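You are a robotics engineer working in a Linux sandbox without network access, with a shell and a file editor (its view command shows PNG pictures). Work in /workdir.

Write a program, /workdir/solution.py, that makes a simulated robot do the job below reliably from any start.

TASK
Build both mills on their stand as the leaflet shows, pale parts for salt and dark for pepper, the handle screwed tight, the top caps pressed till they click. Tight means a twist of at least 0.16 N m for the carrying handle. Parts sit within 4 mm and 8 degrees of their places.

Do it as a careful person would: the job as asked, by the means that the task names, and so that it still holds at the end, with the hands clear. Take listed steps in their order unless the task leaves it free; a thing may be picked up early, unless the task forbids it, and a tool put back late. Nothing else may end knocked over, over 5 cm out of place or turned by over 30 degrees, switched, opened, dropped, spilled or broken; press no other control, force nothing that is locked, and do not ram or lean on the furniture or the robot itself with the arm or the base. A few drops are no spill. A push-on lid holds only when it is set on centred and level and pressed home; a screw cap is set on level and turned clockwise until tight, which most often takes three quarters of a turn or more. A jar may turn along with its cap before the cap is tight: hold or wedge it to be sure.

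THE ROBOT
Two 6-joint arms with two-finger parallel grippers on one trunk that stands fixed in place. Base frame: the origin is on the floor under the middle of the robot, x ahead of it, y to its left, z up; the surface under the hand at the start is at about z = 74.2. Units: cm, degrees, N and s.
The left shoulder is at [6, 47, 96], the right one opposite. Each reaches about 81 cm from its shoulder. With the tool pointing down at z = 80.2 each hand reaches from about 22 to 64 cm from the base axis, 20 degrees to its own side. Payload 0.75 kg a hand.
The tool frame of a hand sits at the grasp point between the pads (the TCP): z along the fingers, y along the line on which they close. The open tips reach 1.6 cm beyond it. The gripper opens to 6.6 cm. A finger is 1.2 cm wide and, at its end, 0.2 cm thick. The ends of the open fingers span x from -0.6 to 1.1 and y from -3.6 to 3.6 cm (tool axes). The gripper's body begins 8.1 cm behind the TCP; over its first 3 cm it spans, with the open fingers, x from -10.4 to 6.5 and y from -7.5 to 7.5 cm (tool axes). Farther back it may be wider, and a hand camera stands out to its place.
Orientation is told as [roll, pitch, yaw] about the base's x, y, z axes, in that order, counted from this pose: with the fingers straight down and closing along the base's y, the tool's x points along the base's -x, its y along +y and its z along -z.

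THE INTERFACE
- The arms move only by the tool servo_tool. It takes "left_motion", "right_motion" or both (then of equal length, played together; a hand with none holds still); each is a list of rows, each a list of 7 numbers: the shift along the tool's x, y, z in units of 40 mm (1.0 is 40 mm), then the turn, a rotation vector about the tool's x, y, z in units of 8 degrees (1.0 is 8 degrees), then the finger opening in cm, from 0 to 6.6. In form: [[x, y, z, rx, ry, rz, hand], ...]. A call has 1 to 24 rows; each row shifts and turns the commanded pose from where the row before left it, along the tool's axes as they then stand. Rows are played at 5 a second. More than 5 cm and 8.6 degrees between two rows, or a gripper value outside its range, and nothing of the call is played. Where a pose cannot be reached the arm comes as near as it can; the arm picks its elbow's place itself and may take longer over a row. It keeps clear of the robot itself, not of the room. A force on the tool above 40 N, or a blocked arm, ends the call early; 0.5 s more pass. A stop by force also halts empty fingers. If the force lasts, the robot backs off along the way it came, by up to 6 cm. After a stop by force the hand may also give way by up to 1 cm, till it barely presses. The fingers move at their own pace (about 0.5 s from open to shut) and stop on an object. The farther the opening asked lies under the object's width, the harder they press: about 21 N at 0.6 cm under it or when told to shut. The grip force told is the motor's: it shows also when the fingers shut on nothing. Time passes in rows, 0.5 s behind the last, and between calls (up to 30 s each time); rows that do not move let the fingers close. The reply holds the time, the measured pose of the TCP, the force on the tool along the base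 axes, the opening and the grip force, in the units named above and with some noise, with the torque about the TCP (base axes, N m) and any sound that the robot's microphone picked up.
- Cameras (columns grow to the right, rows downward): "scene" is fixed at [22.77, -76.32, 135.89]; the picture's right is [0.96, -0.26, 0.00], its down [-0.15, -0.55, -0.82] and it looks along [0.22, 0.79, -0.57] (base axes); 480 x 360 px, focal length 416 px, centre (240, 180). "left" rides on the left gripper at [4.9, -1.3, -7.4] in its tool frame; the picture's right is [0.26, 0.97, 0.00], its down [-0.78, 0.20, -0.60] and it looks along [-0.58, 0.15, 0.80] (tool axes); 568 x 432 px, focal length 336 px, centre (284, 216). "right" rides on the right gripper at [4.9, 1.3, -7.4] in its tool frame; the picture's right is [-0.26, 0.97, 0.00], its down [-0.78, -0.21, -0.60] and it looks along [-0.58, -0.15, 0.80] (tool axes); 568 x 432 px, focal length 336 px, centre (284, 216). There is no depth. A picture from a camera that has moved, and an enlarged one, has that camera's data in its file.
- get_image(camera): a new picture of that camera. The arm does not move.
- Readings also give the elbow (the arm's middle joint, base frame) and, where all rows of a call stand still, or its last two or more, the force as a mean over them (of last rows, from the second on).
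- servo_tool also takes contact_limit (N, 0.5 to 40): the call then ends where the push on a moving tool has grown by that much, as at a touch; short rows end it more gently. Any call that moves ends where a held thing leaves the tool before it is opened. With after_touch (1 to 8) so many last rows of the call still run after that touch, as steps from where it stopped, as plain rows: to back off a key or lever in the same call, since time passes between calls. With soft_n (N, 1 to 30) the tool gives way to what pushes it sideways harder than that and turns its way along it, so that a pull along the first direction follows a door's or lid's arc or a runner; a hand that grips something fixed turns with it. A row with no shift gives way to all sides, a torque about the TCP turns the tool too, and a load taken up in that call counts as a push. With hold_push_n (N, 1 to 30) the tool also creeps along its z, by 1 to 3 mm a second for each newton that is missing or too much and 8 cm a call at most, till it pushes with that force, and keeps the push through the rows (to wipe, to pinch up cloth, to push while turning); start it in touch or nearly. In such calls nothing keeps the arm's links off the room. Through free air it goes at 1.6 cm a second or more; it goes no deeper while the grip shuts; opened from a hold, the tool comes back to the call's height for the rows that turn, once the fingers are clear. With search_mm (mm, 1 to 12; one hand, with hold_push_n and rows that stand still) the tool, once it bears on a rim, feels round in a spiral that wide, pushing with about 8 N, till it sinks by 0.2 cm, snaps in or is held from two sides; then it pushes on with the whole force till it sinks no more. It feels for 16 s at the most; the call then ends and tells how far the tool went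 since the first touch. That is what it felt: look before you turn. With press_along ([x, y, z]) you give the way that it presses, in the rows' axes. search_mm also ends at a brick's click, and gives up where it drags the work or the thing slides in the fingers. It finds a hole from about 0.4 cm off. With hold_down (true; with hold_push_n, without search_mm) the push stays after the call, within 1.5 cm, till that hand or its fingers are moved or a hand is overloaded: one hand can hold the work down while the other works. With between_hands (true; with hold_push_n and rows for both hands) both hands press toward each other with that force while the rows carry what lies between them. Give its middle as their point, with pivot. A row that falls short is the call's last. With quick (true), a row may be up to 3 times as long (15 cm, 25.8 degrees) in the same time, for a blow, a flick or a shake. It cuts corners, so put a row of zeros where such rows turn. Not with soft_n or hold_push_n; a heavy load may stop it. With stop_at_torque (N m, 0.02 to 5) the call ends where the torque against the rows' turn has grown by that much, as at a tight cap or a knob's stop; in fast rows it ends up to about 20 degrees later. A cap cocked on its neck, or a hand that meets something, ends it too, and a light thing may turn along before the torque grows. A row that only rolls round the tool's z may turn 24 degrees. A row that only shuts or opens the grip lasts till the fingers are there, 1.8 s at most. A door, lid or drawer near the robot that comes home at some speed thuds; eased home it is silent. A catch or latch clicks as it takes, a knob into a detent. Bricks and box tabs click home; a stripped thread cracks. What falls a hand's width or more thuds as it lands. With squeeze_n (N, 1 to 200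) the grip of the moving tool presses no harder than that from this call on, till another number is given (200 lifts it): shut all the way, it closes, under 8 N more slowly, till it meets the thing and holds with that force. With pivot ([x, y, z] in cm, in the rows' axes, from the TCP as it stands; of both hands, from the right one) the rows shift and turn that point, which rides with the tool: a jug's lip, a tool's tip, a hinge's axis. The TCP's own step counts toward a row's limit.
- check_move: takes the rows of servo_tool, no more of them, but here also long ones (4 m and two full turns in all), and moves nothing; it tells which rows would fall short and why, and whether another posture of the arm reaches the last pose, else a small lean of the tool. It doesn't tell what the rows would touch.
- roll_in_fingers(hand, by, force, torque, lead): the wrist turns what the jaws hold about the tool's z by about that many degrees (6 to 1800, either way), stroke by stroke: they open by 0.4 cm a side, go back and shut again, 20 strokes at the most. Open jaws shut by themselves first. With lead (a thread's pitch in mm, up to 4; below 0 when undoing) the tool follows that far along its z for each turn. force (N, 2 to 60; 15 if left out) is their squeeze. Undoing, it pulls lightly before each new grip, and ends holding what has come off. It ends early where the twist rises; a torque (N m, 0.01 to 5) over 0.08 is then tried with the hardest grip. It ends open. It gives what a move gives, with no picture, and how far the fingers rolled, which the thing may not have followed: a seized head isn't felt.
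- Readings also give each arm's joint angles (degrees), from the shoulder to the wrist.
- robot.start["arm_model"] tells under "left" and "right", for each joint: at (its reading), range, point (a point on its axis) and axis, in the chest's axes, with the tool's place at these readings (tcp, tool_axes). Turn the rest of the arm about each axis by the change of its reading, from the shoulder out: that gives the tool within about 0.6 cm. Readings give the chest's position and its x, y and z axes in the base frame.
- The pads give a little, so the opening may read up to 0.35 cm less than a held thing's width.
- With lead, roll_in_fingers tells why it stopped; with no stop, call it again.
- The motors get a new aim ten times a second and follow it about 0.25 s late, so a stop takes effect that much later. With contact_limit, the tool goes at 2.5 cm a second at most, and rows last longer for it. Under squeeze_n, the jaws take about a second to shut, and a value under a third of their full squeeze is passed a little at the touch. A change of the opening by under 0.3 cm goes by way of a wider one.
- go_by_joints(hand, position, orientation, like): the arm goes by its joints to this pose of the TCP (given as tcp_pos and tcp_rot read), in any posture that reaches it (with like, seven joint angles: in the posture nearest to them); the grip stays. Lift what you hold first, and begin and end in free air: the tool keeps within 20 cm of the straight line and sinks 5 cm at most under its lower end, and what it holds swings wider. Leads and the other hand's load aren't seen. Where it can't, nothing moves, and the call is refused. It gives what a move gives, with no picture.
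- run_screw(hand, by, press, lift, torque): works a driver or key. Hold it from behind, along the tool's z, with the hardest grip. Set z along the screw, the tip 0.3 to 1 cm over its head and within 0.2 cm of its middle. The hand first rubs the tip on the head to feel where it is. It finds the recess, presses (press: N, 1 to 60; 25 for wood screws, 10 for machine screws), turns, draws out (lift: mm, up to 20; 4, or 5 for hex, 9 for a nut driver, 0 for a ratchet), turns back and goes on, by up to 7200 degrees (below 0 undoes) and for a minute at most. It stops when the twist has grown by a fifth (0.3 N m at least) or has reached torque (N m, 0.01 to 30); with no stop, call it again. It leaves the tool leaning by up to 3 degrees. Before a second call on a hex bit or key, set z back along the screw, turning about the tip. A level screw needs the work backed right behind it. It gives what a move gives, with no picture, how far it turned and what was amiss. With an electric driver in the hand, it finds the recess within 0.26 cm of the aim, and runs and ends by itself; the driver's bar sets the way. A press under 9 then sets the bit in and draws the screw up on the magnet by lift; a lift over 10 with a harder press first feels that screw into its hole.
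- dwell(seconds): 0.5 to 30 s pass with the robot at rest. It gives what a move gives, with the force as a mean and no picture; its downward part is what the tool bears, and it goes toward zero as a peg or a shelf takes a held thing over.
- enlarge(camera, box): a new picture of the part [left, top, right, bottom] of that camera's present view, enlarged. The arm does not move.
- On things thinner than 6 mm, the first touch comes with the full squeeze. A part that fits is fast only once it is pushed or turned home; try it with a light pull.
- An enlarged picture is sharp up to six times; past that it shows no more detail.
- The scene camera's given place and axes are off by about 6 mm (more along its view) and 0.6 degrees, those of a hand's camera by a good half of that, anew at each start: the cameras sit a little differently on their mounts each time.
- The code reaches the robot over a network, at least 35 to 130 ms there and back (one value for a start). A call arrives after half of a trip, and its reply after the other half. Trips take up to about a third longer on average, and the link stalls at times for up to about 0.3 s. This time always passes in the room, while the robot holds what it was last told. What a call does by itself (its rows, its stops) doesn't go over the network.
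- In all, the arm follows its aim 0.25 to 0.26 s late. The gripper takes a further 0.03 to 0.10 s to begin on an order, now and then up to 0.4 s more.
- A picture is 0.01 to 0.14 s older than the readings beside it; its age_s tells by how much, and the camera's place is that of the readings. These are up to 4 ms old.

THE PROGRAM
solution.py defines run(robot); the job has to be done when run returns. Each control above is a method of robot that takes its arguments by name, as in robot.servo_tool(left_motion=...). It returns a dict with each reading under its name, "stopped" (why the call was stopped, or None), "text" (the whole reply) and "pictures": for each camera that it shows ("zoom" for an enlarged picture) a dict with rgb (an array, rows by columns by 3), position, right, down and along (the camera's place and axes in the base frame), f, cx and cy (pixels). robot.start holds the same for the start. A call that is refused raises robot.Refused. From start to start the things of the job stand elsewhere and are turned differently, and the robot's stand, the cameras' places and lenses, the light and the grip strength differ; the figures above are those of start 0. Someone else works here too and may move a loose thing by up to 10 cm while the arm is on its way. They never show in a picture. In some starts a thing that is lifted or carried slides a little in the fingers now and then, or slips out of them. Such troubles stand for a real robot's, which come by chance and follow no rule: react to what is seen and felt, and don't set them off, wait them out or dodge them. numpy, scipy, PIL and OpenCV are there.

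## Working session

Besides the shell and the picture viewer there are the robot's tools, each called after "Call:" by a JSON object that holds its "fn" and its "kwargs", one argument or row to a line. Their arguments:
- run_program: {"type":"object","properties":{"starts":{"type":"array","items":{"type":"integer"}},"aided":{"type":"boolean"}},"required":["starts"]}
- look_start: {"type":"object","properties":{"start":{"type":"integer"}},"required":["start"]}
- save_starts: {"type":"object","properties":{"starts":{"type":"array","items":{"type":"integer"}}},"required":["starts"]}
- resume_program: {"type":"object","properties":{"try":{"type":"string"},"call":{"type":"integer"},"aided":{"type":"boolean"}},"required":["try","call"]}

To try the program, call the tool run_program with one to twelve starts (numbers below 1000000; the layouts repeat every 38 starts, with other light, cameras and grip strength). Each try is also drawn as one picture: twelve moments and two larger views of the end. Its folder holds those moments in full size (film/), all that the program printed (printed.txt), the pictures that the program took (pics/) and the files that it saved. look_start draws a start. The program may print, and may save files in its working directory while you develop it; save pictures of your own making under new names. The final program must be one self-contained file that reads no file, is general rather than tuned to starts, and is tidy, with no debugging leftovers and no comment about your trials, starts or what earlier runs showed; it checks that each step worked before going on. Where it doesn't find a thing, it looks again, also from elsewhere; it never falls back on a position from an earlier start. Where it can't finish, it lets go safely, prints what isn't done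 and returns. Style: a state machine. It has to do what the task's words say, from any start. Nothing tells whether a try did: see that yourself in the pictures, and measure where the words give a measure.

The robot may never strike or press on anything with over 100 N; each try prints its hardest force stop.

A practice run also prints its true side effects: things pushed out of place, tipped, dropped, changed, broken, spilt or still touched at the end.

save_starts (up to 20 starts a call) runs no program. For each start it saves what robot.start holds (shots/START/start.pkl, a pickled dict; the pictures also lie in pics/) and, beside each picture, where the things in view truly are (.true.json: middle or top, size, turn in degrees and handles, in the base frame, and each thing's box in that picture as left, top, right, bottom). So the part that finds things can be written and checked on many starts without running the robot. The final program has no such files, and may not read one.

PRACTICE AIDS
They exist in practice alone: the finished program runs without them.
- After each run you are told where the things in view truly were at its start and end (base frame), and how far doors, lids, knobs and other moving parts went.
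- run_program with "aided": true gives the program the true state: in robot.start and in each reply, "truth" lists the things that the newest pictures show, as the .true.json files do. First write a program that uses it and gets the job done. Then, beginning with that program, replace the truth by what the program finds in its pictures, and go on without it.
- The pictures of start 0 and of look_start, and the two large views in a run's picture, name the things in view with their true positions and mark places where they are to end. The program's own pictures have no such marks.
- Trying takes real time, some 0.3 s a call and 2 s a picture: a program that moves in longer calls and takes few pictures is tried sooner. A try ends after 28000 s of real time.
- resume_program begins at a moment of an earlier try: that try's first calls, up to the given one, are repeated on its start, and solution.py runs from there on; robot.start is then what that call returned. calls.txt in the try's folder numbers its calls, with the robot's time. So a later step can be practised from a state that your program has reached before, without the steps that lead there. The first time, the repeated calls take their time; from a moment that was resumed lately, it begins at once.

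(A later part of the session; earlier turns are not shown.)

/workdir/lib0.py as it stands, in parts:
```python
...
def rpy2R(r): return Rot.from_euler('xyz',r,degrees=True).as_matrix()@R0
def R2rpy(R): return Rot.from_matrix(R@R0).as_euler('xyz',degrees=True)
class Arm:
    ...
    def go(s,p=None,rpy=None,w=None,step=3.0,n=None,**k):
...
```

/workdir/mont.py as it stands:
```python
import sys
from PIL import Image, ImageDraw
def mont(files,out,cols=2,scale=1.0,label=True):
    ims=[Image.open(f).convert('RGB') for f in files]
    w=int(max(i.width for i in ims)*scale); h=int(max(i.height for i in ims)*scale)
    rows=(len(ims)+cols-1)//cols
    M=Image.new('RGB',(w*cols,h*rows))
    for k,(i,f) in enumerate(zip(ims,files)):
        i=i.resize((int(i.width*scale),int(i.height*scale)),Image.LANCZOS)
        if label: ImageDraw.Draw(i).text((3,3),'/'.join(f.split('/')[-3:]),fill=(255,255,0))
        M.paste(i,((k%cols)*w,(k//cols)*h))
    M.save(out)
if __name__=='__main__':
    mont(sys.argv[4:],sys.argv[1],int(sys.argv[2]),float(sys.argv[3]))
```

View /workdir/tmp/m.png

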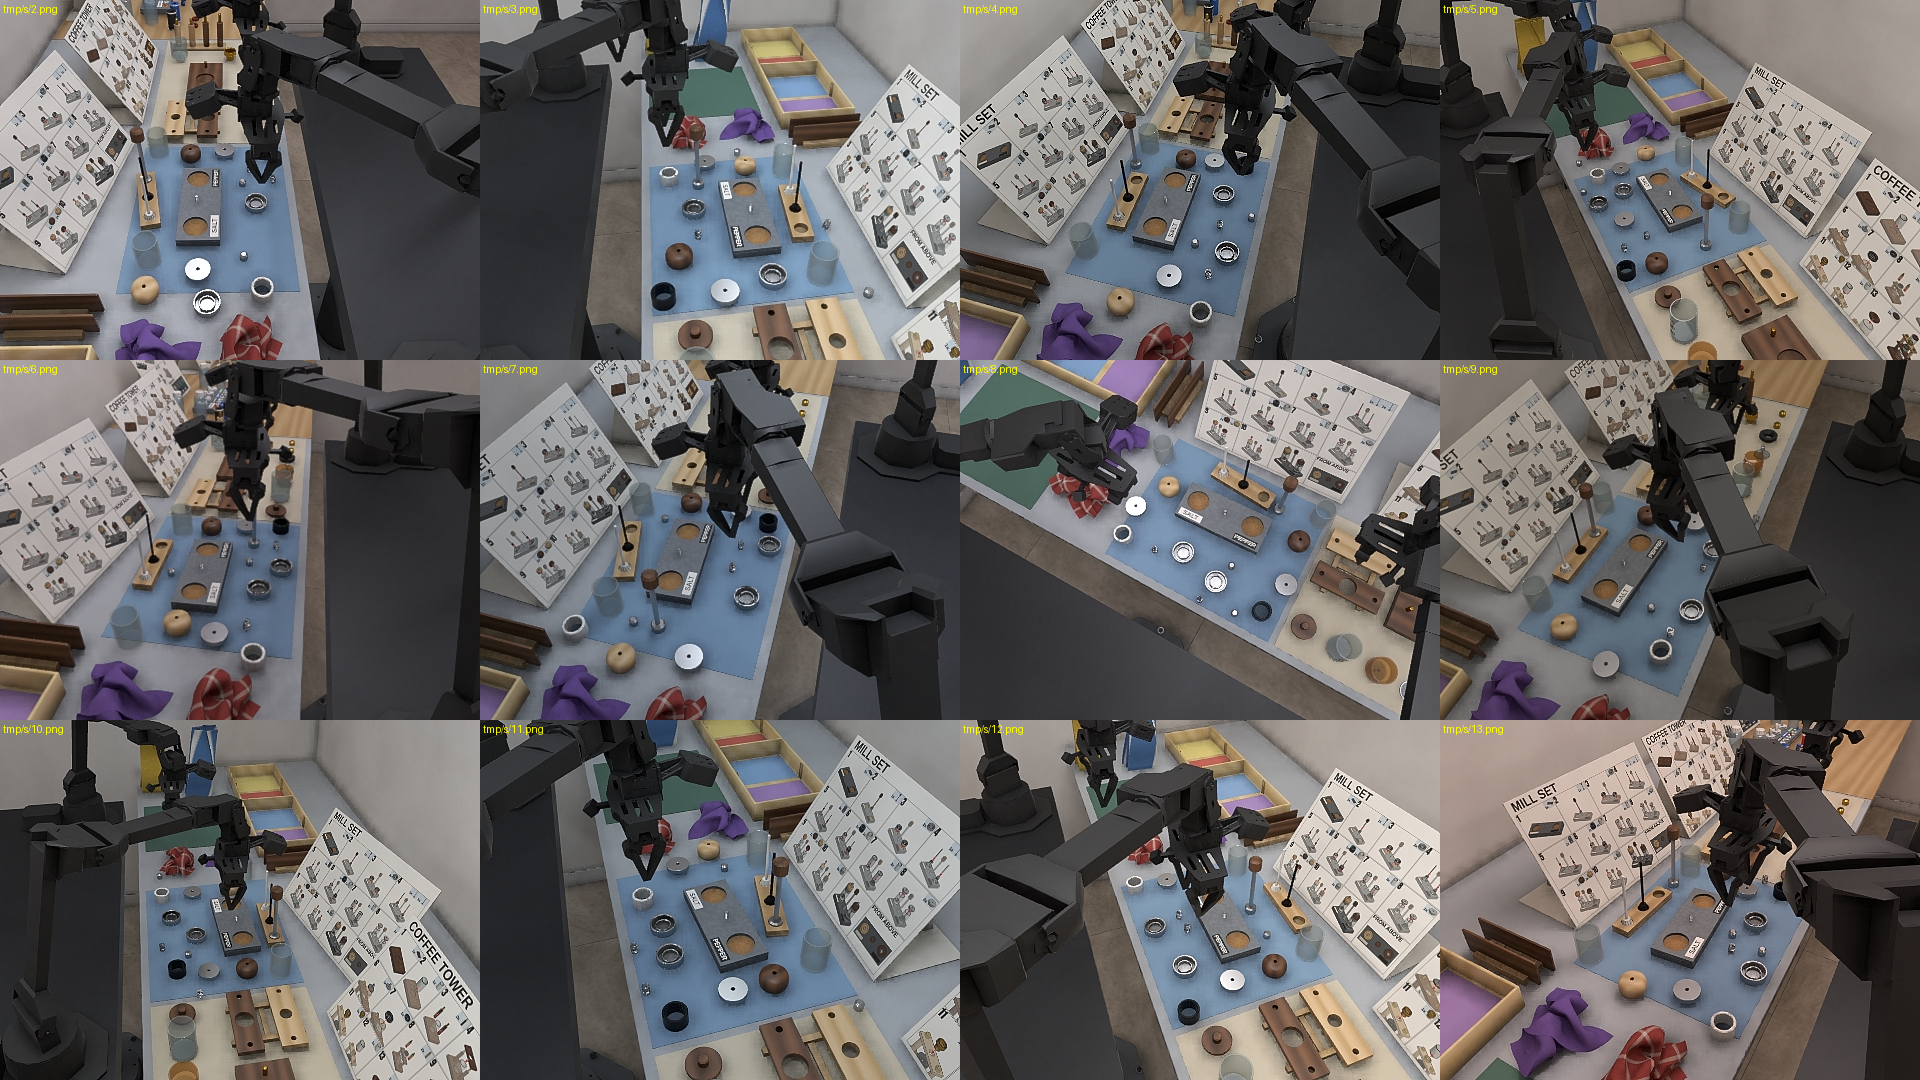

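```bash
cd /workdir
cat lib0.py > solution.py; cat >> solution.py <<'E'
LOG=[]
def snap(robot,cam,box=None):
    r=robot.get_image(camera=cam) if box is None else robot.enlarge(camera=cam,box=[float(b) for b in box])
    return r
def lean_rpy(az,th):
    return R2rpy(Rot.from_euler('z',az,degrees=True).as_matrix()@rpy2R([0,-th,0]))
def run(robot):
    L=Arm(robot,'left'); A=Arm(robot,'right')
    print(robot.start['truth'] if not isinstance(robot.start['truth'],(list,dict)) else str(robot.start['truth'])[:600])
    L.go([28,35,108],lean_rpy(-20,0))
    for arm,sg in ((A,-1),(L,1)):
        for p,az,th in [((32,18,100),30,0),((32,5,100),45,0),((40,18,100),45,0),((40,18,95),45,20),((36,22,92),45,35),((42,16,90),45,40),((42,16,97),45,45),((42,16,97),20,45),((42,16,97),70,45),((45,8,100),45,30),((48,22,98),30,10),((48,22,98),30,-15),((36,12,100),30,-25),((36,12,100),-20,0),((36,12,100),90,0),((32,18,100),30,0)]:
            r=arm.go([p[0],sg*p[1],p[2]],lean_rpy(-sg*az,th))
            r=robot.dwell(seconds=0.5)
            g=snap(robot,arm.side)
            LOG.append((arm.side,r,g))
        arm.go([28,sg*35,108],lean_rpy(-sg*20,0))
    print({k:v for k,v in g.items() if k!='pictures'})
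    pickle.dump(LOG,open('log.pkl','wb'))
E
```

```text
(no output)
```

Call:
{"fn": "run_program", "kwargs": {
  "starts": [0,4],
  "aided": true
}}

```text
start 0: the program ran to its end; ended at 96 s after 99 calls; force stops 0; side effects: none; picture: runs/006_start0/film.png
truly, at the start (base frame, cm): mill stand middle [49.2, -5.5, 76.1], turned -90.0 degrees; mill foot middle [30.3, 2.5, 75.0], turned -44.0 degrees; salt spindle middle [61.5, 0.5, 81.5], turned -90.0 degrees; mill spring middle [39.4, -7.0, 75.1], turned -65.0 degrees; grinding ring middle [30.5, 16.7, 75.6], turned -164.0 degrees; mill barrel middle [60.9, 12.2, 77.6], turned -173.0 degrees; guide collar middle [39.2, 16.7, 75.0], turned -98.0 degrees; salt head middle [51.9, 17.7, 75.7], turned -77.0 degrees; mill foot middle [32.0, -6.5, 75.0], turned -90.0 degrees; pepper spindle middle [61.5, -5.5, 81.5], turned -90.0 degrees; mill spring middle [32.8, -27.1, 75.1], turned 34.0 degrees; grinding ring middle [37.7, -18.3, 75.6], turned 87.0 degrees; mill barrel middle [59.1, -19.6, 77.6], turned -67.0 degrees; guide collar middle [40.0, 1.4, 75.0], turned -4.0 degrees; pepper head middle [49.9, -22.4, 75.7], turned 89.0 degrees; carrying handle middle [62.5, -26.2, 82.4], turned -108.0 degrees
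truly, at the end (base frame, cm): mill stand middle [49.2, -5.5, 76.1], turned -90.0 degrees; mill foot middle [30.3, 2.5, 75.0], turned -44.0 degrees; salt spindle middle [61.5, 0.5, 81.5], turned -90.0 degrees; mill spring middle [39.4, -7.0, 75.1], turned -65.0 degrees; grinding ring middle [30.5, 16.7, 75.6], turned -164.0 degrees; mill barrel middle [60.9, 12.2, 77.6], turned -173.0 degrees; guide collar middle [39.2, 16.7, 75.0], turned -98.0 degrees; salt head middle [51.9, 17.7, 75.7], turned -77.0 degrees; mill foot middle [32.0, -6.5, 75.0], turned -90.0 degrees; pepper spindle middle [61.5, -5.5, 81.5], turned -90.0 degrees; mill spring middle [32.8, -27.1, 75.1], turned 34.0 degrees; grinding ring middle [37.7, -18.3, 75.6], turned 87.0 degrees; mill barrel middle [59.1, -19.6, 77.6], turned -67.0 degrees; guide collar middle [40.0, 1.4, 75.0], turned -4.0 degrees; pepper head middle [49.9, -22.4, 75.7], turned 89.0 degrees; carrying handle middle [62.5, -26.2, 82.4], turned -108.0 degrees
. 100.] err [ 0.09 -0.04 -0.93] rot [1.1 0.8 0.5] F [4.7, -3.8, -2.3] w 6.58 None
left t 92.8 cmd [ 32.  18. 100.] err [ 0.12 -0.2  -0.66] rot [ 0.7  0.6 -0.3] F [8.7, -10.5, 1.9] w 6.58 None
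left t 95.8 cmd [ 28.  35. 108.] err [ 0.26 -0.25 -0.19] rot [-0.2  0.1 -0. ] F [8.3, -5.0, 3.0] w 6.58 None
{'stopped': None, 'text': 'taken', 'taken': '', 'truth': [{'name': 'mill stand', 'centre': [49.2, -5.5, 76.1], 'size': [22.4, 9.5, 4.0], 'yaw': -90.0, 'tilt': 0, 'foot_top_z': [74.1, 78.1]}, {'name': 'mill foot', 'centre': [30.3, 2.5, 75.0], 'size': [5.2, 5.2, 1.8], 'yaw': -44.0, 'tilt': 0, 'foot_top_z': [74.1, 75.9]}, {'name': 'salt spindle', 'centre': [61.5, 0.5, 81.5], 'size': [2.6, 2.6, 13.6], 'yaw': -90.0, 'tilt': 0, 'foot_top_z': [74.7, 88.3]}, {'name': 'mill spring', 'centre': [39.4, -7.0, 75.1], 'size': [1.4, 1.4, 2.0], 'yaw': -65.0, 'tilt': 0, 'foot_top_z': [74.1, 76.1]}, {'name': 'grinding ring', 'centre': [30.5, 16.7, 75.6], 'size': [4.4, 4.4, 2.8], 'yaw': -164.0, 'tilt': 0, 'foot_top_z': [74.1, 77.0]}, {'name': 'mill barrel', 'centre': [60.9, 12.2, 77.6], 'size': [5.2, 5.2, 7.0], 'yaw': -173.0, 'tilt': 0, 'foot_top_z': [74.1, 81.1]}, {'name': 'guide collar', 'centre': [39.2, 16.7, 75.0], 'size': [5.2, 5.2, 1.6], 'yaw': -98.0, 'tilt': 0, 'foot_top_z': [74.1, 75.8]}, {'name': 'salt head', 'centre': [51.9, 17.7, 75.7], 'size': [5.4, 5.4, 3.2], 'yaw': -77.0, 'tilt': 3, 'foot_top_z': [73.9, 77.5]}, {'name': 'mill foot', 'centre': [32.0, -6.5, 75.0], 'size': [5.2, 5.2, 1.8], 'yaw': -90.0, 'tilt': 0, 'foot_top_z': [74.1, 75.9]}, {'name': 'pepper spindle', 'centre': [61.5, -5.5, 81.5], 'size': [2.6, 2.6, 13.6], 'yaw': -90.0, 'tilt': 0, 'foot_top_z': [74.7, 88.3]}, {'name': 'mill spring', 'centre': [32.8, -27.1, 75.1], 'size': [1.4, 1.4, 2.0], 'yaw': 34.0, 'tilt': 0, 'foot_top_z': [74.1, 76.1]}, {'name': 'grinding ring', 'centre': [37.7, -18.3, 75.6], 'size': [4.4, 4.4, 2.8], 'yaw': 87.0, 'tilt': 0, 'foot_top_z': [74.2, 77.0]}, {'name': 'mill barrel', 'centre':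 [59.1, -19.6, 77.6], 'size': [5.2, 5.2, 7.0], 'yaw': -67.0, 'tilt': 0, 'foot_top_z': [74.1, 81.1]}, {'name': 'guide collar', 'centre': [40.0, 1.4, 75.0], 'size': [5.2, 5.2, 1.6], 'yaw': -4.0, 'tilt': 0, 'foot_top_z': [74.2, 75.8]}, {'name': 'pepper head', 'centre': [49.9, -22.4, 75.7], 'size': [5.4, 5.4, 3.2], 'yaw': 89.0, 'tilt': 0, 'foot_top_z': [74.1, 77.3]}, {'name': 'carrying handle', 'centre': [62.5, -26.2, 82.4], 'size': [3.0, 3.0, 16.5], 'yaw': -108.0, 'tilt': 0, 'foot_top_z': [74.1, 90.6]}]}

start 4: the program ran to its end; ended at 96 s after 99 calls; force stops 0; side effects: none; picture: runs/006_start4/film.png
truly, at the start (base frame, cm): mill stand middle [49.2, 4.5, 76.1], turned -90.0 degrees; mill foot middle [33.0, 13.7, 75.0], turned -79.0 degrees; salt spindle middle [59.1, 11.2, 81.5], turned -88.0 degrees; mill spring middle [36.4, 6.5, 75.1], turned 51.0 degrees; grinding ring middle [34.8, 28.7, 75.5], turned -48.0 degrees; mill barrel middle [63.1, 20.4, 77.6], turned -160.0 degrees; guide collar middle [43.3, 22.4, 75.0], turned -96.0 degrees; salt head middle [50.6, 30.5, 75.6], turned -150.0 degrees; mill foot middle [37.6, -2.4, 75.0], turned -116.0 degrees; pepper spindle middle [59.2, 5.2, 81.5], turned -88.0 degrees; mill spring middle [35.6, 19.6, 75.1], turned -123.0 degrees; grinding ring middle [34.4, -13.4, 75.6], turned 136.0 degrees; mill barrel middle [61.0, -14.3, 77.6], turned -38.0 degrees; guide collar middle [42.5, -13.0, 75.0], turned -90.0 degrees; pepper head middle [49.8, -11.5, 75.7], turned -90.0 degrees; carrying handle middle [62.1, -7.0, 82.4], turned -1.0 degrees
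truly, at the end (base frame, cm): mill stand middle [49.2, 4.5, 76.1], turned -90.0 degrees; mill foot middle [33.0, 13.7, 75.0], turned -79.0 degrees; salt spindle middle [59.1, 11.2, 81.5], turned -88.0 degrees; mill spring middle [36.4, 6.5, 75.1], turned 51.0 degrees; grinding ring middle [34.8, 28.7, 75.5], turned -48.0 degrees; mill barrel middle [63.1, 20.4, 77.6], turned -160.0 degrees; guide collar middle [43.3, 22.4, 75.0], turned -96.0 degrees; salt head middle [50.6, 30.5, 75.6], turned -150.0 degrees; mill foot middle [37.6, -2.4, 75.0], turned -116.0 degrees; pepper spindle middle [59.2, 5.2, 81.5], turned -88.0 degrees; mill spring middle [35.6, 19.6, 75.1], turned -123.0 degrees; grinding ring middle [34.4, -13.4, 75.6], turned 136.0 degrees; mill barrel middle [61.0, -14.3, 77.6], turned -38.0 degrees; pepper head middle [49.8, -11.5, 75.7], turned -90.0 degrees; carrying handle middle [62.1, -7.0, 82.4], turned -1.0 degrees; top cap middle [40.4, 12.9, 75.0], turned 67.0 degrees
 100.] err [ 0.1  -0.1  -0.93] rot [0.8 0.7 0.5] F [4.9, -6.1, -0.5] w 6.58 None
left t 93.0 cmd [ 32.  18. 100.] err [ 0.07 -0.26 -0.59] rot [ 0.8  0.8 -0.4] F [7.3, -9.3, 1.8] w 6.58 None
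left t 96.1 cmd [ 28.  35. 108.] err [ 0.22 -0.21 -0.16] rot [-0.2  0.2 -0.1] F [7.6, -4.5, 3.7] w 6.58 None
{'stopped': None, 'text': 'taken', 'taken': '', 'truth': [{'name': 'mill stand', 'centre': [49.2, 4.5, 76.1], 'size': [22.4, 9.5, 4.0], 'yaw': -90.0, 'tilt': 0, 'foot_top_z': [74.1, 78.1]}, {'name': 'mill foot', 'centre': [33.0, 13.7, 75.0], 'size': [5.2, 5.2, 1.8], 'yaw': -79.0, 'tilt': 0, 'foot_top_z': [74.1, 75.9]}, {'name': 'salt spindle', 'centre': [59.1, 11.2, 81.5], 'size': [2.6, 2.6, 13.6], 'yaw': -88.0, 'tilt': 0, 'foot_top_z': [74.7, 88.3]}, {'name': 'mill spring', 'centre': [36.4, 6.5, 75.1], 'size': [1.4, 1.4, 2.0], 'yaw': 51.0, 'tilt': 0, 'foot_top_z': [74.1, 76.1]}, {'name': 'grinding ring', 'centre': [34.8, 28.7, 75.5], 'size': [4.4, 4.4, 2.8], 'yaw': -48.0, 'tilt': 2, 'foot_top_z': [74.0, 77.0]}, {'name': 'mill barrel', 'centre': [63.1, 20.4, 77.6], 'size': [5.2, 5.2, 7.0], 'yaw': -160.0, 'tilt': 0, 'foot_top_z': [74.1, 81.1]}, {'name': 'guide collar', 'centre': [43.3, 22.4, 75.0], 'size': [5.2, 5.2, 1.6], 'yaw': -96.0, 'tilt': 0, 'foot_top_z': [74.2, 75.8]}, {'name': 'salt head', 'centre': [50.6, 30.5, 75.6], 'size': [5.4, 5.4, 3.2], 'yaw': -150.0, 'tilt': 0, 'foot_top_z': [74.0, 77.2]}, {'name': 'mill foot', 'centre': [37.6, -2.4, 75.0], 'size': [5.2, 5.2, 1.8], 'yaw': -116.0, 'tilt': 0, 'foot_top_z': [74.1, 75.9]}, {'name': 'pepper spindle', 'centre': [59.2, 5.2, 81.5], 'size': [2.6, 2.6, 13.6], 'yaw': -88.0, 'tilt': 0, 'foot_top_z': [74.7, 88.3]}, {'name': 'mill spring', 'centre': [35.6, 19.6, 75.1], 'size': [1.4, 1.4, 2.0], 'yaw': -123.0, 'tilt': 0, 'foot_top_z': [74.1, 76.1]}, {'name': 'grinding ring', 'centre': [34.4, -13.4, 75.6], 'size': [4.4, 4.4, 2.8], 'yaw': 136.0, 'tilt': 0, 'foot_top_z': [74.2, 77.0]}, {'name': 'mill barrel', 'centre':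 [61.0, -14.3, 77.6], 'size': [5.2, 5.2, 7.0], 'yaw': -38.0, 'tilt': 0, 'foot_top_z': [74.1, 81.1]}, {'name': 'guide collar', 'centre': [42.5, -13.0, 75.0], 'size': [5.2, 5.2, 1.6], 'yaw': -90.0, 'tilt': 0, 'foot_top_z': [74.2, 75.8]}, {'name': 'pepper head', 'centre': [49.8, -11.5, 75.7], 'size': [5.4, 5.4, 3.2], 'yaw': -90.0, 'tilt': 0, 'foot_top_z': [74.1, 77.3]}, {'name': 'carrying handle', 'centre': [62.1, -7.0, 82.4], 'size': [3.0, 3.0, 16.5], 'yaw': -1.0, 'tilt': 0, 'foot_top_z': [74.1, 90.6]}]}
```

```bash
cd /workdir; ls -la --time-style=full-iso runs/006_start0/ runs/006_start4 | cut -c30-; ls runs/006_start0/pics | head -12; python3 mont.py tmp/m.png 4 0.85 $(ls runs/006_start0/pics/*_right.png | sed -n 2,13p)
```

```text
4096 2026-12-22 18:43:03.022864521 +0000 .
4096 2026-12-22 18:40:18.518857582 +0000 ..
1870 1970-01-01 00:00:00.000000000 +0000 calls.txt
4096 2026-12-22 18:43:03.010864520 +0000 film
3629 1970-01-01 00:00:00.000000000 +0000 film.png
5743 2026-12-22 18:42:51.162864021 +0000 log.pkl
4096 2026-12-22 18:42:49.023199288 +0000 pics
6639 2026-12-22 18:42:51.146864020 +0000 printed.txt
2678 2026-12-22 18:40:17.798445554 +0000 solution.py



4096 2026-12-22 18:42:59.830864386 +0000 .
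4096 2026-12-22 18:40:18.518857582 +0000 ..
1870 1970-01-01 00:00:00.000000000 +0000 calls.txt
4096 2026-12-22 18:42:59.814864386 +0000 film
4640 1970-01-01 00:00:00.000000000 +0000 film.png
5787 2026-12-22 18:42:47.734863876 +0000 log.pkl
4096 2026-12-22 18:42:45.484369277 +0000 pics
6601 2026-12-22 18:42:47.696349649 +0000 printed.txt
2678 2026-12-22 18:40:18.524998443 +0000 solution.py
000_left.json
000_left.png
000_right.json
000_right.png
000_scene.json
000_scene.png
004_right.json
004_right.png
008_right.json
008_right.png
011_right.json
011_right.png
```

View /workdir/tmp/m.png

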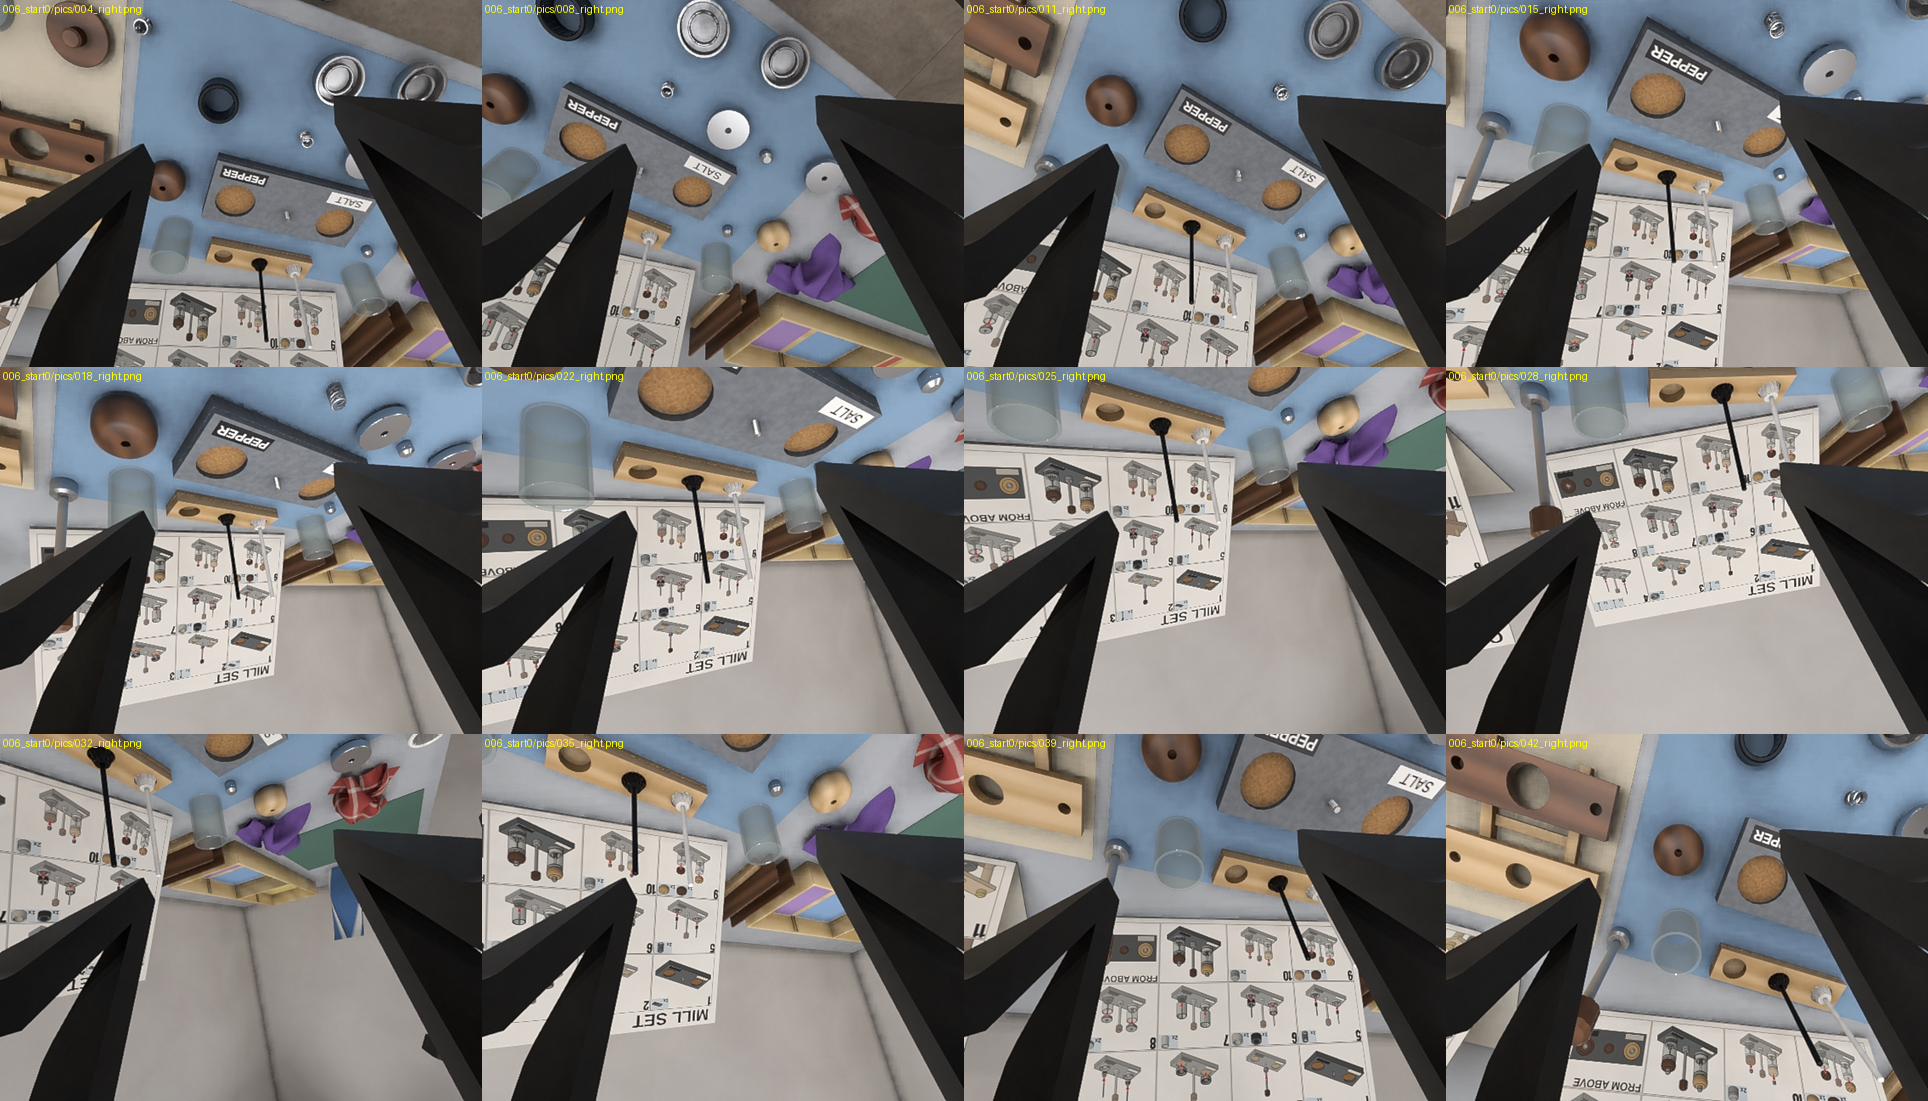

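```bash
cd /workdir; python3 - <<'E'
import pickle
L=pickle.load(open('runs/006_start0/log.pkl','rb'))
s,r,g=L[1]
print(r.keys()); print(g['truth'][:5]); print({k:v for k,v in g['pictures'][s].items() if k!='rgb'})
E
cut -c1-130 runs/006_start0/printed.txt | sed -n 2,20p
```

```text
dict_keys(['stopped', 'text', 't', 'left_tcp_pos', 'left_tcp_rot', 'left_ft_force', 'left_mean force', 'left_ft_torque', 'left_width', 'left_grasp_force', 'left_joint angles', 'left_elbow', 'right_tcp_pos', 'right_tcp_rot', 'right_ft_force', 'right_mean force', 'right_ft_torque', 'right_width', 'right_grasp_force', 'right_joint angles', 'right_elbow', 'chest position', 'chest axes', 'truth', 'pictures'])
[{'name': 'mill stand', 'centre': [49.2, -5.5, 76.1], 'size': [22.4, 9.5, 4.0], 'yaw': -90.0, 'tilt': 0, 'foot_top_z': [74.1, 78.1]}, {'name': 'mill foot', 'centre': [30.3, 2.5, 75.0], 'size': [5.2, 5.2, 1.8], 'yaw': -44.0, 'tilt': 0, 'foot_top_z': [74.1, 75.9]}, {'name': 'salt spindle', 'centre': [61.5, 0.5, 81.5], 'size': [2.6, 2.6, 13.6], 'yaw': -90.0, 'tilt': 0, 'foot_top_z': [74.7, 88.3]}, {'name': 'mill spring', 'centre': [39.4, -7.0, 75.1], 'size': [1.4, 1.4, 2.0], 'yaw': -65.0, 'tilt': 0, 'foot_top_z': [74.1, 76.1]}, {'name': 'grinding ring', 'centre': [30.5, 16.7, 75.6], 'size': [4.4, 4.4, 2.8], 'yaw': -164.0, 'tilt': 0, 'foot_top_z': [74.1, 77.0]}]
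{'position': array([ 27.6 ,  -7.76, 107.52]), 'right': array([-0.4931,  0.8699, -0.0059]), 'down': array([0.6939, 0.3973, 0.6006]), 'along': array([ 0.5248,  0.2921, -0.7996]), 'f': 336.2, 'cx': 284.0, 'cy': 216.0, 'age_s': 0.043}
left t 2.2 cmd [ 28.  35. 108.] err [ 0.37 -0.42 -0.14] rot [-0.3  0.   0.1] F [7.9, -5.1, 2.6] w 6.58 None
right t 3.6 cmd [ 32. -18. 100.] err [ 0.03 -0.1  -0.92] rot [-1.1  0.7 -0.5] F [1.6, 1.5, -6.1] w 6.58 None
right t 6.3 cmd [ 32.  -5. 100.] err [ 0.06 -0.33  0.21] rot [-0.  -0.4 -0.7] F [-9.1, -13.7, -5.0] w 6.58 None
right t 9.1 cmd [ 40. -18. 100.] err [ 0.04  0.28 -0.77] rot [-0.8  0.8 -0.1] F [12.9, 10.4, 4.1] w 6.58 None
right t 11.4 cmd [ 40. -18.  95.] err [ 0.06  0.16 -0.65] rot [-1.   0.9  0.2] F [10.4, 9.8, -0.7] w 6.58 None
right t 13.7 cmd [ 36. -22.  92.] err [-0.01  0.12 -0.43] rot [-0.7  0.4  0.2] F [8.2, 7.5, -1.4] w 6.58 None
right t 16.0 cmd [ 42. -16.  90.] err [-0.27 -0.36  0.09] rot [-0.4  0.2  0.1] F [-6.6, -6.4, 1.9] w 6.58 None
right t 18.4 cmd [ 42. -16.  97.] err [-0.27 -0.19 -1.39] rot [-1.3  1.4 -0.1] F [0.2, 1.0, -6.2] w 6.58 None
right t 20.9 cmd [ 42. -16.  97.] err [-0.15 -0.29  0.19] rot [ 0.2 -0.   0. ] F [-6.3, -8.1, -0.7] w 6.58 None
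right t 23.9 cmd [ 42. -16.  97.] err [-0.27 -0.06  0.15] rot [-0.1 -0.5 -0.1] F [-10.2, -4.5, -1.5] w 6.58 None
right t 26.4 cmd [ 45.  -8. 100.] err [-0.11 -0.12  0.16] rot [-0.1 -0.2  0.1] F [-10.2, -11.3, -4.5] w 6.58 None
right t 29.1 cmd [ 48. -22.  98.] err [-0.32  0.21  0.15] rot [ 0.4 -0.2  0.2] F [-13.3, -7.3, -5.2] w 6.58 None
right t 31.6 cmd [ 48. -22.  98.] err [-0.12  0.06  0.14] rot [ 0.4 -0.2  0.1] F [-18.8, -10.9, -6.4] w 6.58 None
right t 34.4 cmd [ 36. -12. 100.] err [0.03 0.   0.09] rot [ 0.  -0.4  0.1] F [-15.9, -16.8, -7.3] w 6.58 None
right t 37.6 cmd [ 36. -12. 100.] err [ 0.2   0.09 -0.99] rot [-1.1  0.9  0.3] F [12.0, 13.4, 4.1] w 6.58 None
right t 42.3 cmd [ 36. -12. 100.] err [ 0.12  0.11 -0.97] rot [-1.   0.8 -0.5] F [7.2, 8.5, 0.7] w 6.58 None
right t 45.8 cmd [ 32. -18. 100.] err [ 0.08  0.26 -0.59] rot [-1.1  0.4  0.4] F [9.0, 11.0, 3.3] w 6.58 None
right t 48.8 cmd [ 28. -35. 108.] err [ 0.25  0.36 -0.08] rot [ 0.2 -0.2  0.1] F [7.3, 5.3, 5.2] w 6.58 None
left t 50.8 cmd [ 32.  18. 100.] err [-0.19  0.38  0.49] rot [ 0.  -0.1  0. ] F [-6.1, 7.4, -1.8] w 6.58 None
```

```bash
cd /workdir; cat > dev.py <<'E'
import pickle, numpy as np, cv2, json
from scipy.spatial.transform import Rotation as Rot
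from PIL import Image
def camR(p): return np.array([p['right'],p['down'],p['along']]).T
def proj(p,X,R=None,C=None):
    R=camR(p) if R is None else R; C=p['position'] if C is None else C
    Q=(np.asarray(X,float)-C)@R
    return np.stack([p['cx']+p['f']*Q[...,0]/Q[...,2],p['cy']+p['f']*Q[...,1]/Q[...,2]],-1),Q[...,2]
def circ(c,r,z,n=48):
    a=np.linspace(0,2*np.pi,n,endpoint=False); return np.stack([c[0]+r*np.cos(a),c[1]+r*np.sin(a),z+0*a],1)
def tile(ims,out,cols):
    h=max(i.shape[0] for i in ims); w=max(i.shape[1] for i in ims); rows=(len(ims)+cols-1)//cols
    M=np.zeros((h*rows,w*cols,3),np.uint8)
    for k,i in enumerate(ims):
        if i.ndim==2: i=np.dstack([i]*3)
        M[(k//cols)*h:(k//cols)*h+i.shape[0],(k%cols)*w:(k%cols)*w+i.shape[1]]=i
    Image.fromarray(M).save(out)
def loadpic(path):
    p=json.load(open(path.replace('.png','.json')))
    p={k:(np.array(v) if isinstance(v,list) else v) for k,v in p.items()}
    p['rgb']=np.array(Image.open(path).convert('RGB')); return p
E
python3 - <<'E'
from dev import *
ims=[]
for st in (0,4):
  L=pickle.load(open(f'runs/006_start{st}/log.pkl','rb'))
  for k in (1,4,17,20):
    s,r,g=L[k]; p=g['pictures'][s]; im=p['rgb'].copy()
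    for t in g['truth']:
        for z in t['foot_top_z']:
            if t['name']=='mill stand':
                c=t['centre']; X=np.array([[c[0]+a*4.75,c[1]+b*11.2,76.3] for a,b in((1,1),(1,-1),(-1,-1),(-1,1))])
            else: X=circ(t['centre'],t['size'][0]/2,z)
            u,d=proj(p,X)
            if d.min()>1: cv2.polylines(im,[(u*16).astype(np.int32)],True,(255,0,0),1,cv2.LINE_AA,4)
    ims.append(im)
tile(ims,'tmp/m.png',4)
E
```

```text
(no output)
```

View /workdir/tmp/m.png

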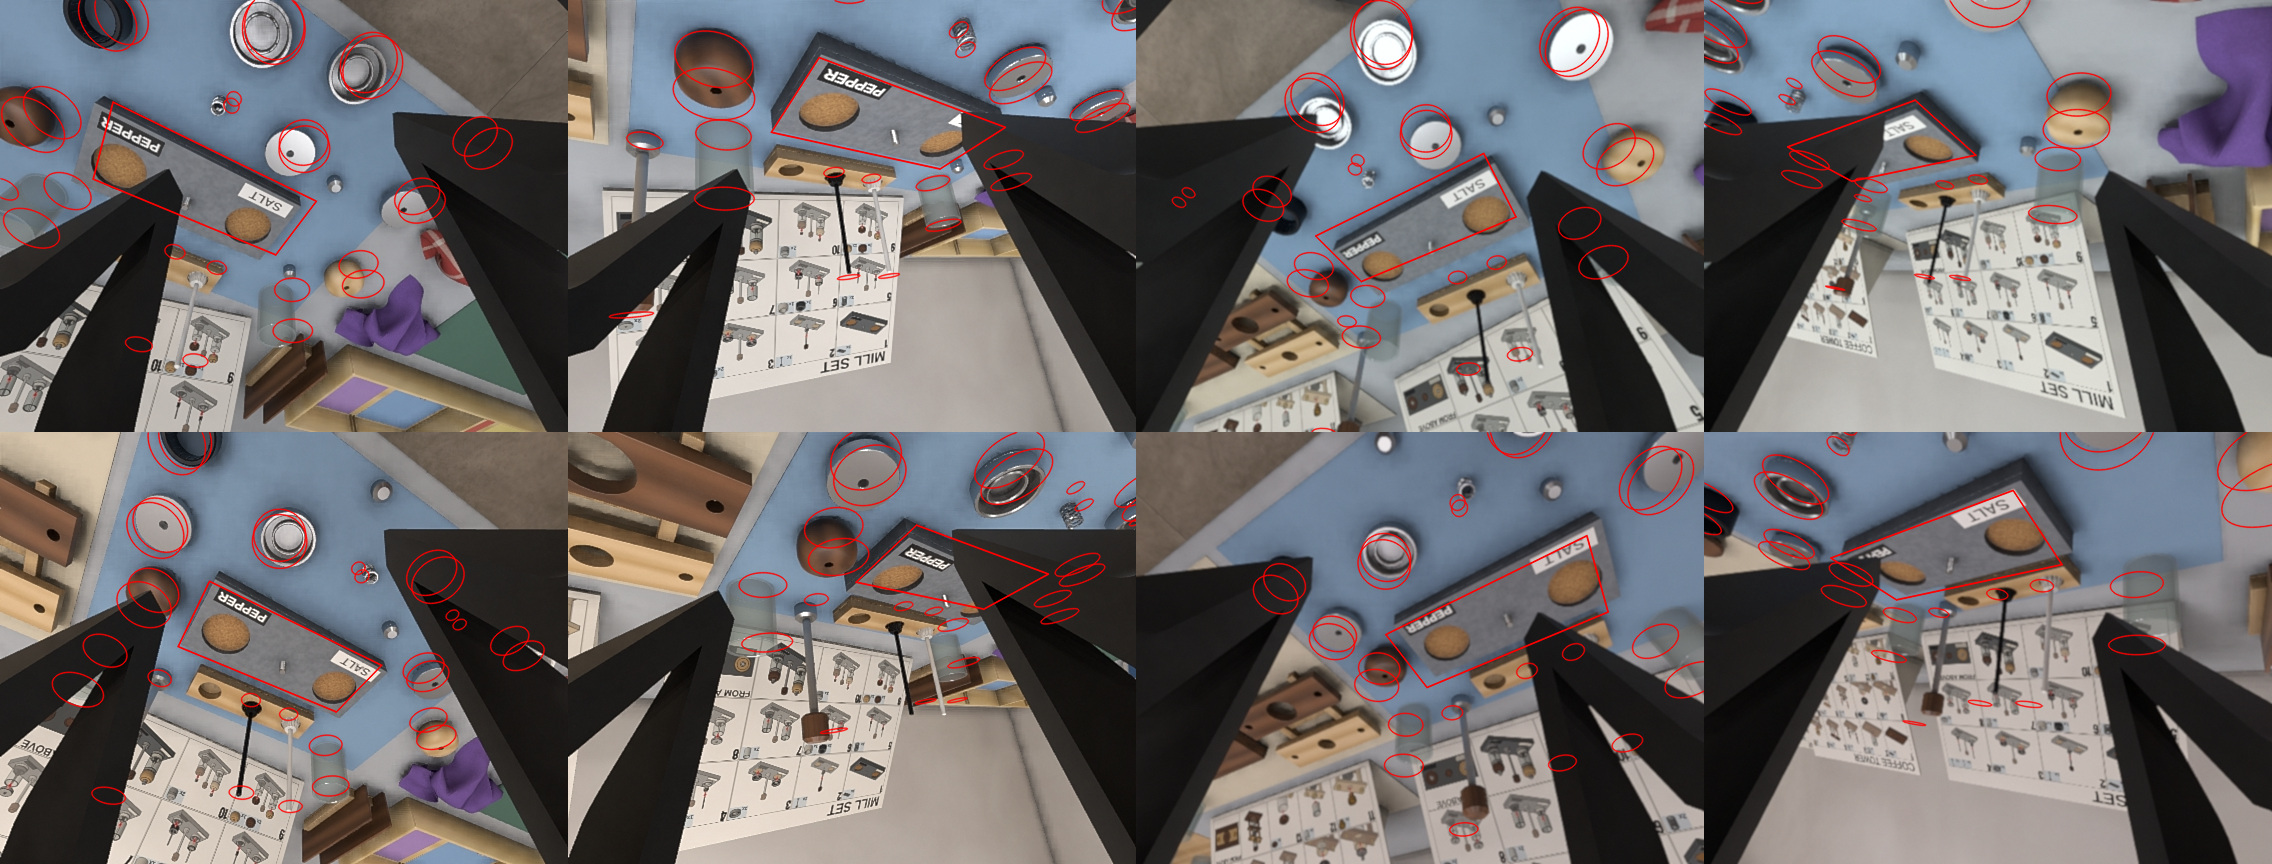

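```bash
cd /workdir; cat lib0.py > solution.py; cat >> solution.py <<'E'
import builtins
_f=open('out.txt','w')
def print(*a): builtins.print(*a,file=_f,flush=True)
LOG=[]
def lean_rpy(az,th):
    return R2rpy(Rot.from_euler('z',az,degrees=True).as_matrix()@rpy2R([0,-th,0]))
def proj(p,X):
    Q=(np.asarray(X,float)-p['position'])@np.array([p['right'],p['down'],p['along']]).T
    return np.array([p['cx']+p['f']*Q[0]/Q[2],p['cy']+p['f']*Q[1]/Q[2]]),Q[2]
def zoom(robot,cam,p,X,size):
    u,d=proj(p,X); h=max(size*p['f']/d,p['rgb'].shape[0]/6)/2; w=h*p['rgb'].shape[1]/p['rgb'].shape[0]
    u=np.clip(u,[w,h],[p['rgb'].shape[1]-w,p['rgb'].shape[0]-h])
    return robot.enlarge(camera=cam,box=[float(v) for v in (u[0]-w,u[1]-h,u[0]+w,u[1]+h)])
def run(robot):
    L=Arm(robot,'left'); A=Arm(robot,'right')
    L.go([25,38,108],lean_rpy(-20,0))
    def view(arm,X,az,th,dist,size,name):
        X=np.array(X,float); R=rpy2R(lean_rpy(az,th)); d=np.array([-4.9,0,7.4+2.0]); d/=np.linalg.norm(d)
        p=X-R@d*(dist-8.9)
        arm.go([arm.p[0],arm.p[1],max(arm.p[2],96)]); arm.go([p[0],p[1],max(96,p[2])],lean_rpy(az,th)); r=arm.go(p)
        g=robot.get_image(camera=arm.side); z=zoom(robot,arm.side,g['pictures'][arm.side],X,size)
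        LOG.append((name,arm.side,r,g,z))
    for n,X,size in [('foot',(32,-6.5,75),7),('spring',(39.4,-7,75),4.5),('ring',(37.7,-18.3,75.5),7),('head',(49.9,-22.4,75.7),7),('collar',(40,1.4,75),7),('stud',(49.2,-5.5,77),5),('recess',(49.2,-12,76),8),('cone',(61.5,-5.5,77),6)]:
        view(A,X,35,22,22 if n!='cone' else 24,size,n)
        if n in('foot','ring','collar','spring','recess'): view(A,X,35,-12,22,size,n)
    view(A,(59.1,-19.6,77.6),35,25,22,10,'barrel')
    view(A,(62.5,-26.2,75.5),15,25,22,6,'nut')
    view(A,(62.5,-26.2,89),15,45,18,6,'knob')
    view(A,(61.5,-5.5,87),45,50,17,4,'tip')
    A.go([45,-20,100]);A.go([25,-38,108],lean_rpy(20,0))
    view(L,(40.3,8.3,75),-35,22,20,4.5,'cap')
    view(L,(30.5,16.7,75.5),-35,10,20,7,'ring')
    view(L,(51.9,17.7,75.5),-35,28,20,7,'head')
    view(L,(61.5,0.5,77),-50,28,24,6,'cone')
    pickle.dump(LOG,open('log.pkl','wb'))
E
```

```text
(no output)
```

Call:
{"fn": "run_program", "kwargs": {
  "starts": [0],
  "aided": true
}}

```text
start 0: the program ran to its end; ended at 100 s after 108 calls; force stops 0; side effects: none; picture: runs/007_start0/film.png
truly, at the start (base frame, cm): mill stand middle [49.2, -5.5, 76.1], turned -90.0 degrees; mill foot middle [30.3, 2.5, 75.0], turned -44.0 degrees; salt spindle middle [61.5, 0.5, 81.5], turned -90.0 degrees; mill spring middle [39.4, -7.0, 75.1], turned -65.0 degrees; grinding ring middle [30.5, 16.7, 75.6], turned -164.0 degrees; mill barrel middle [60.9, 12.2, 77.6], turned -173.0 degrees; guide collar middle [39.2, 16.7, 75.0], turned -98.0 degrees; salt head middle [51.9, 17.7, 75.7], turned -77.0 degrees; mill foot middle [32.0, -6.5, 75.0], turned -90.0 degrees; pepper spindle middle [61.5, -5.5, 81.5], turned -90.0 degrees; mill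 spring middle [32.8, -27.1, 75.1], turned 34.0 degrees; grinding ring middle [37.7, -18.3, 75.6], turned 87.0 degrees; mill barrel middle [59.1, -19.6, 77.6], turned -67.0 degrees; guide collar middle [40.0, 1.4, 75.0], turned -4.0 degrees; pepper head middle [49.9, -22.4, 75.7], turned 89.0 degrees; carrying handle middle [62.5, -26.2, 82.4], turned -108.0 degrees
truly, at the end (base frame, cm): mill stand middle [49.2, -5.5, 76.1], turned -90.0 degrees; mill foot middle [30.3, 2.5, 75.0], turned -44.0 degrees; salt spindle middle [61.5, 0.5, 81.5], turned -90.0 degrees; mill spring middle [39.4, -7.0, 75.1], turned -65.0 degrees; grinding ring middle [30.5, 16.7, 75.6], turned -164.0 degrees; mill barrel middle [60.9, 12.2, 77.6], turned -173.0 degrees; guide collar middle [39.2, 16.7, 75.0], turned -98.0 degrees; salt head middle [51.9, 17.7, 75.7], turned -77.0 degrees; mill foot middle [32.0, -6.5, 75.0], turned -90.0 degrees; pepper spindle middle [61.5, -5.5, 81.5], turned -90.0 degrees; mill spring middle [32.8, -27.1, 75.1], turned 34.0 degrees; grinding ring middle [37.7, -18.3, 75.6], turned 87.0 degrees; mill barrel middle [59.1, -19.6, 77.6], turned -67.0 degrees; guide collar middle [40.0, 1.4, 75.0], turned -4.0 degrees; pepper head middle [49.9, -22.4, 75.7], turned 89.0 degrees; carrying handle middle [62.5, -26.2, 82.4], turned -108.0 degrees
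```

```bash
cd /workdir; python3 - <<'E'
from dev import *
import glob
L=pickle.load(open(sorted(glob.glob('runs/*/log.pkl'))[-1],'rb'))
ims=[np.ascontiguousarray(z['pictures']['zoom']['rgb'][::-1,::-1]) for n,s,r,g,z in L]
print([(i,l[0]) for i,l in enumerate(L)])
tile(ims[:12],'tmp/m.png',4); tile(ims[12:],'tmp/m2.png',3)
E
```

```text
[(0, 'foot'), (1, 'foot'), (2, 'spring'), (3, 'spring'), (4, 'ring'), (5, 'ring'), (6, 'head'), (7, 'collar'), (8, 'collar'), (9, 'stud'), (10, 'recess'), (11, 'recess'), (12, 'cone'), (13, 'barrel'), (14, 'nut'), (15, 'knob'), (16, 'tip'), (17, 'cap'), (18, 'ring'), (19, 'head'), (20, 'cone')]
```

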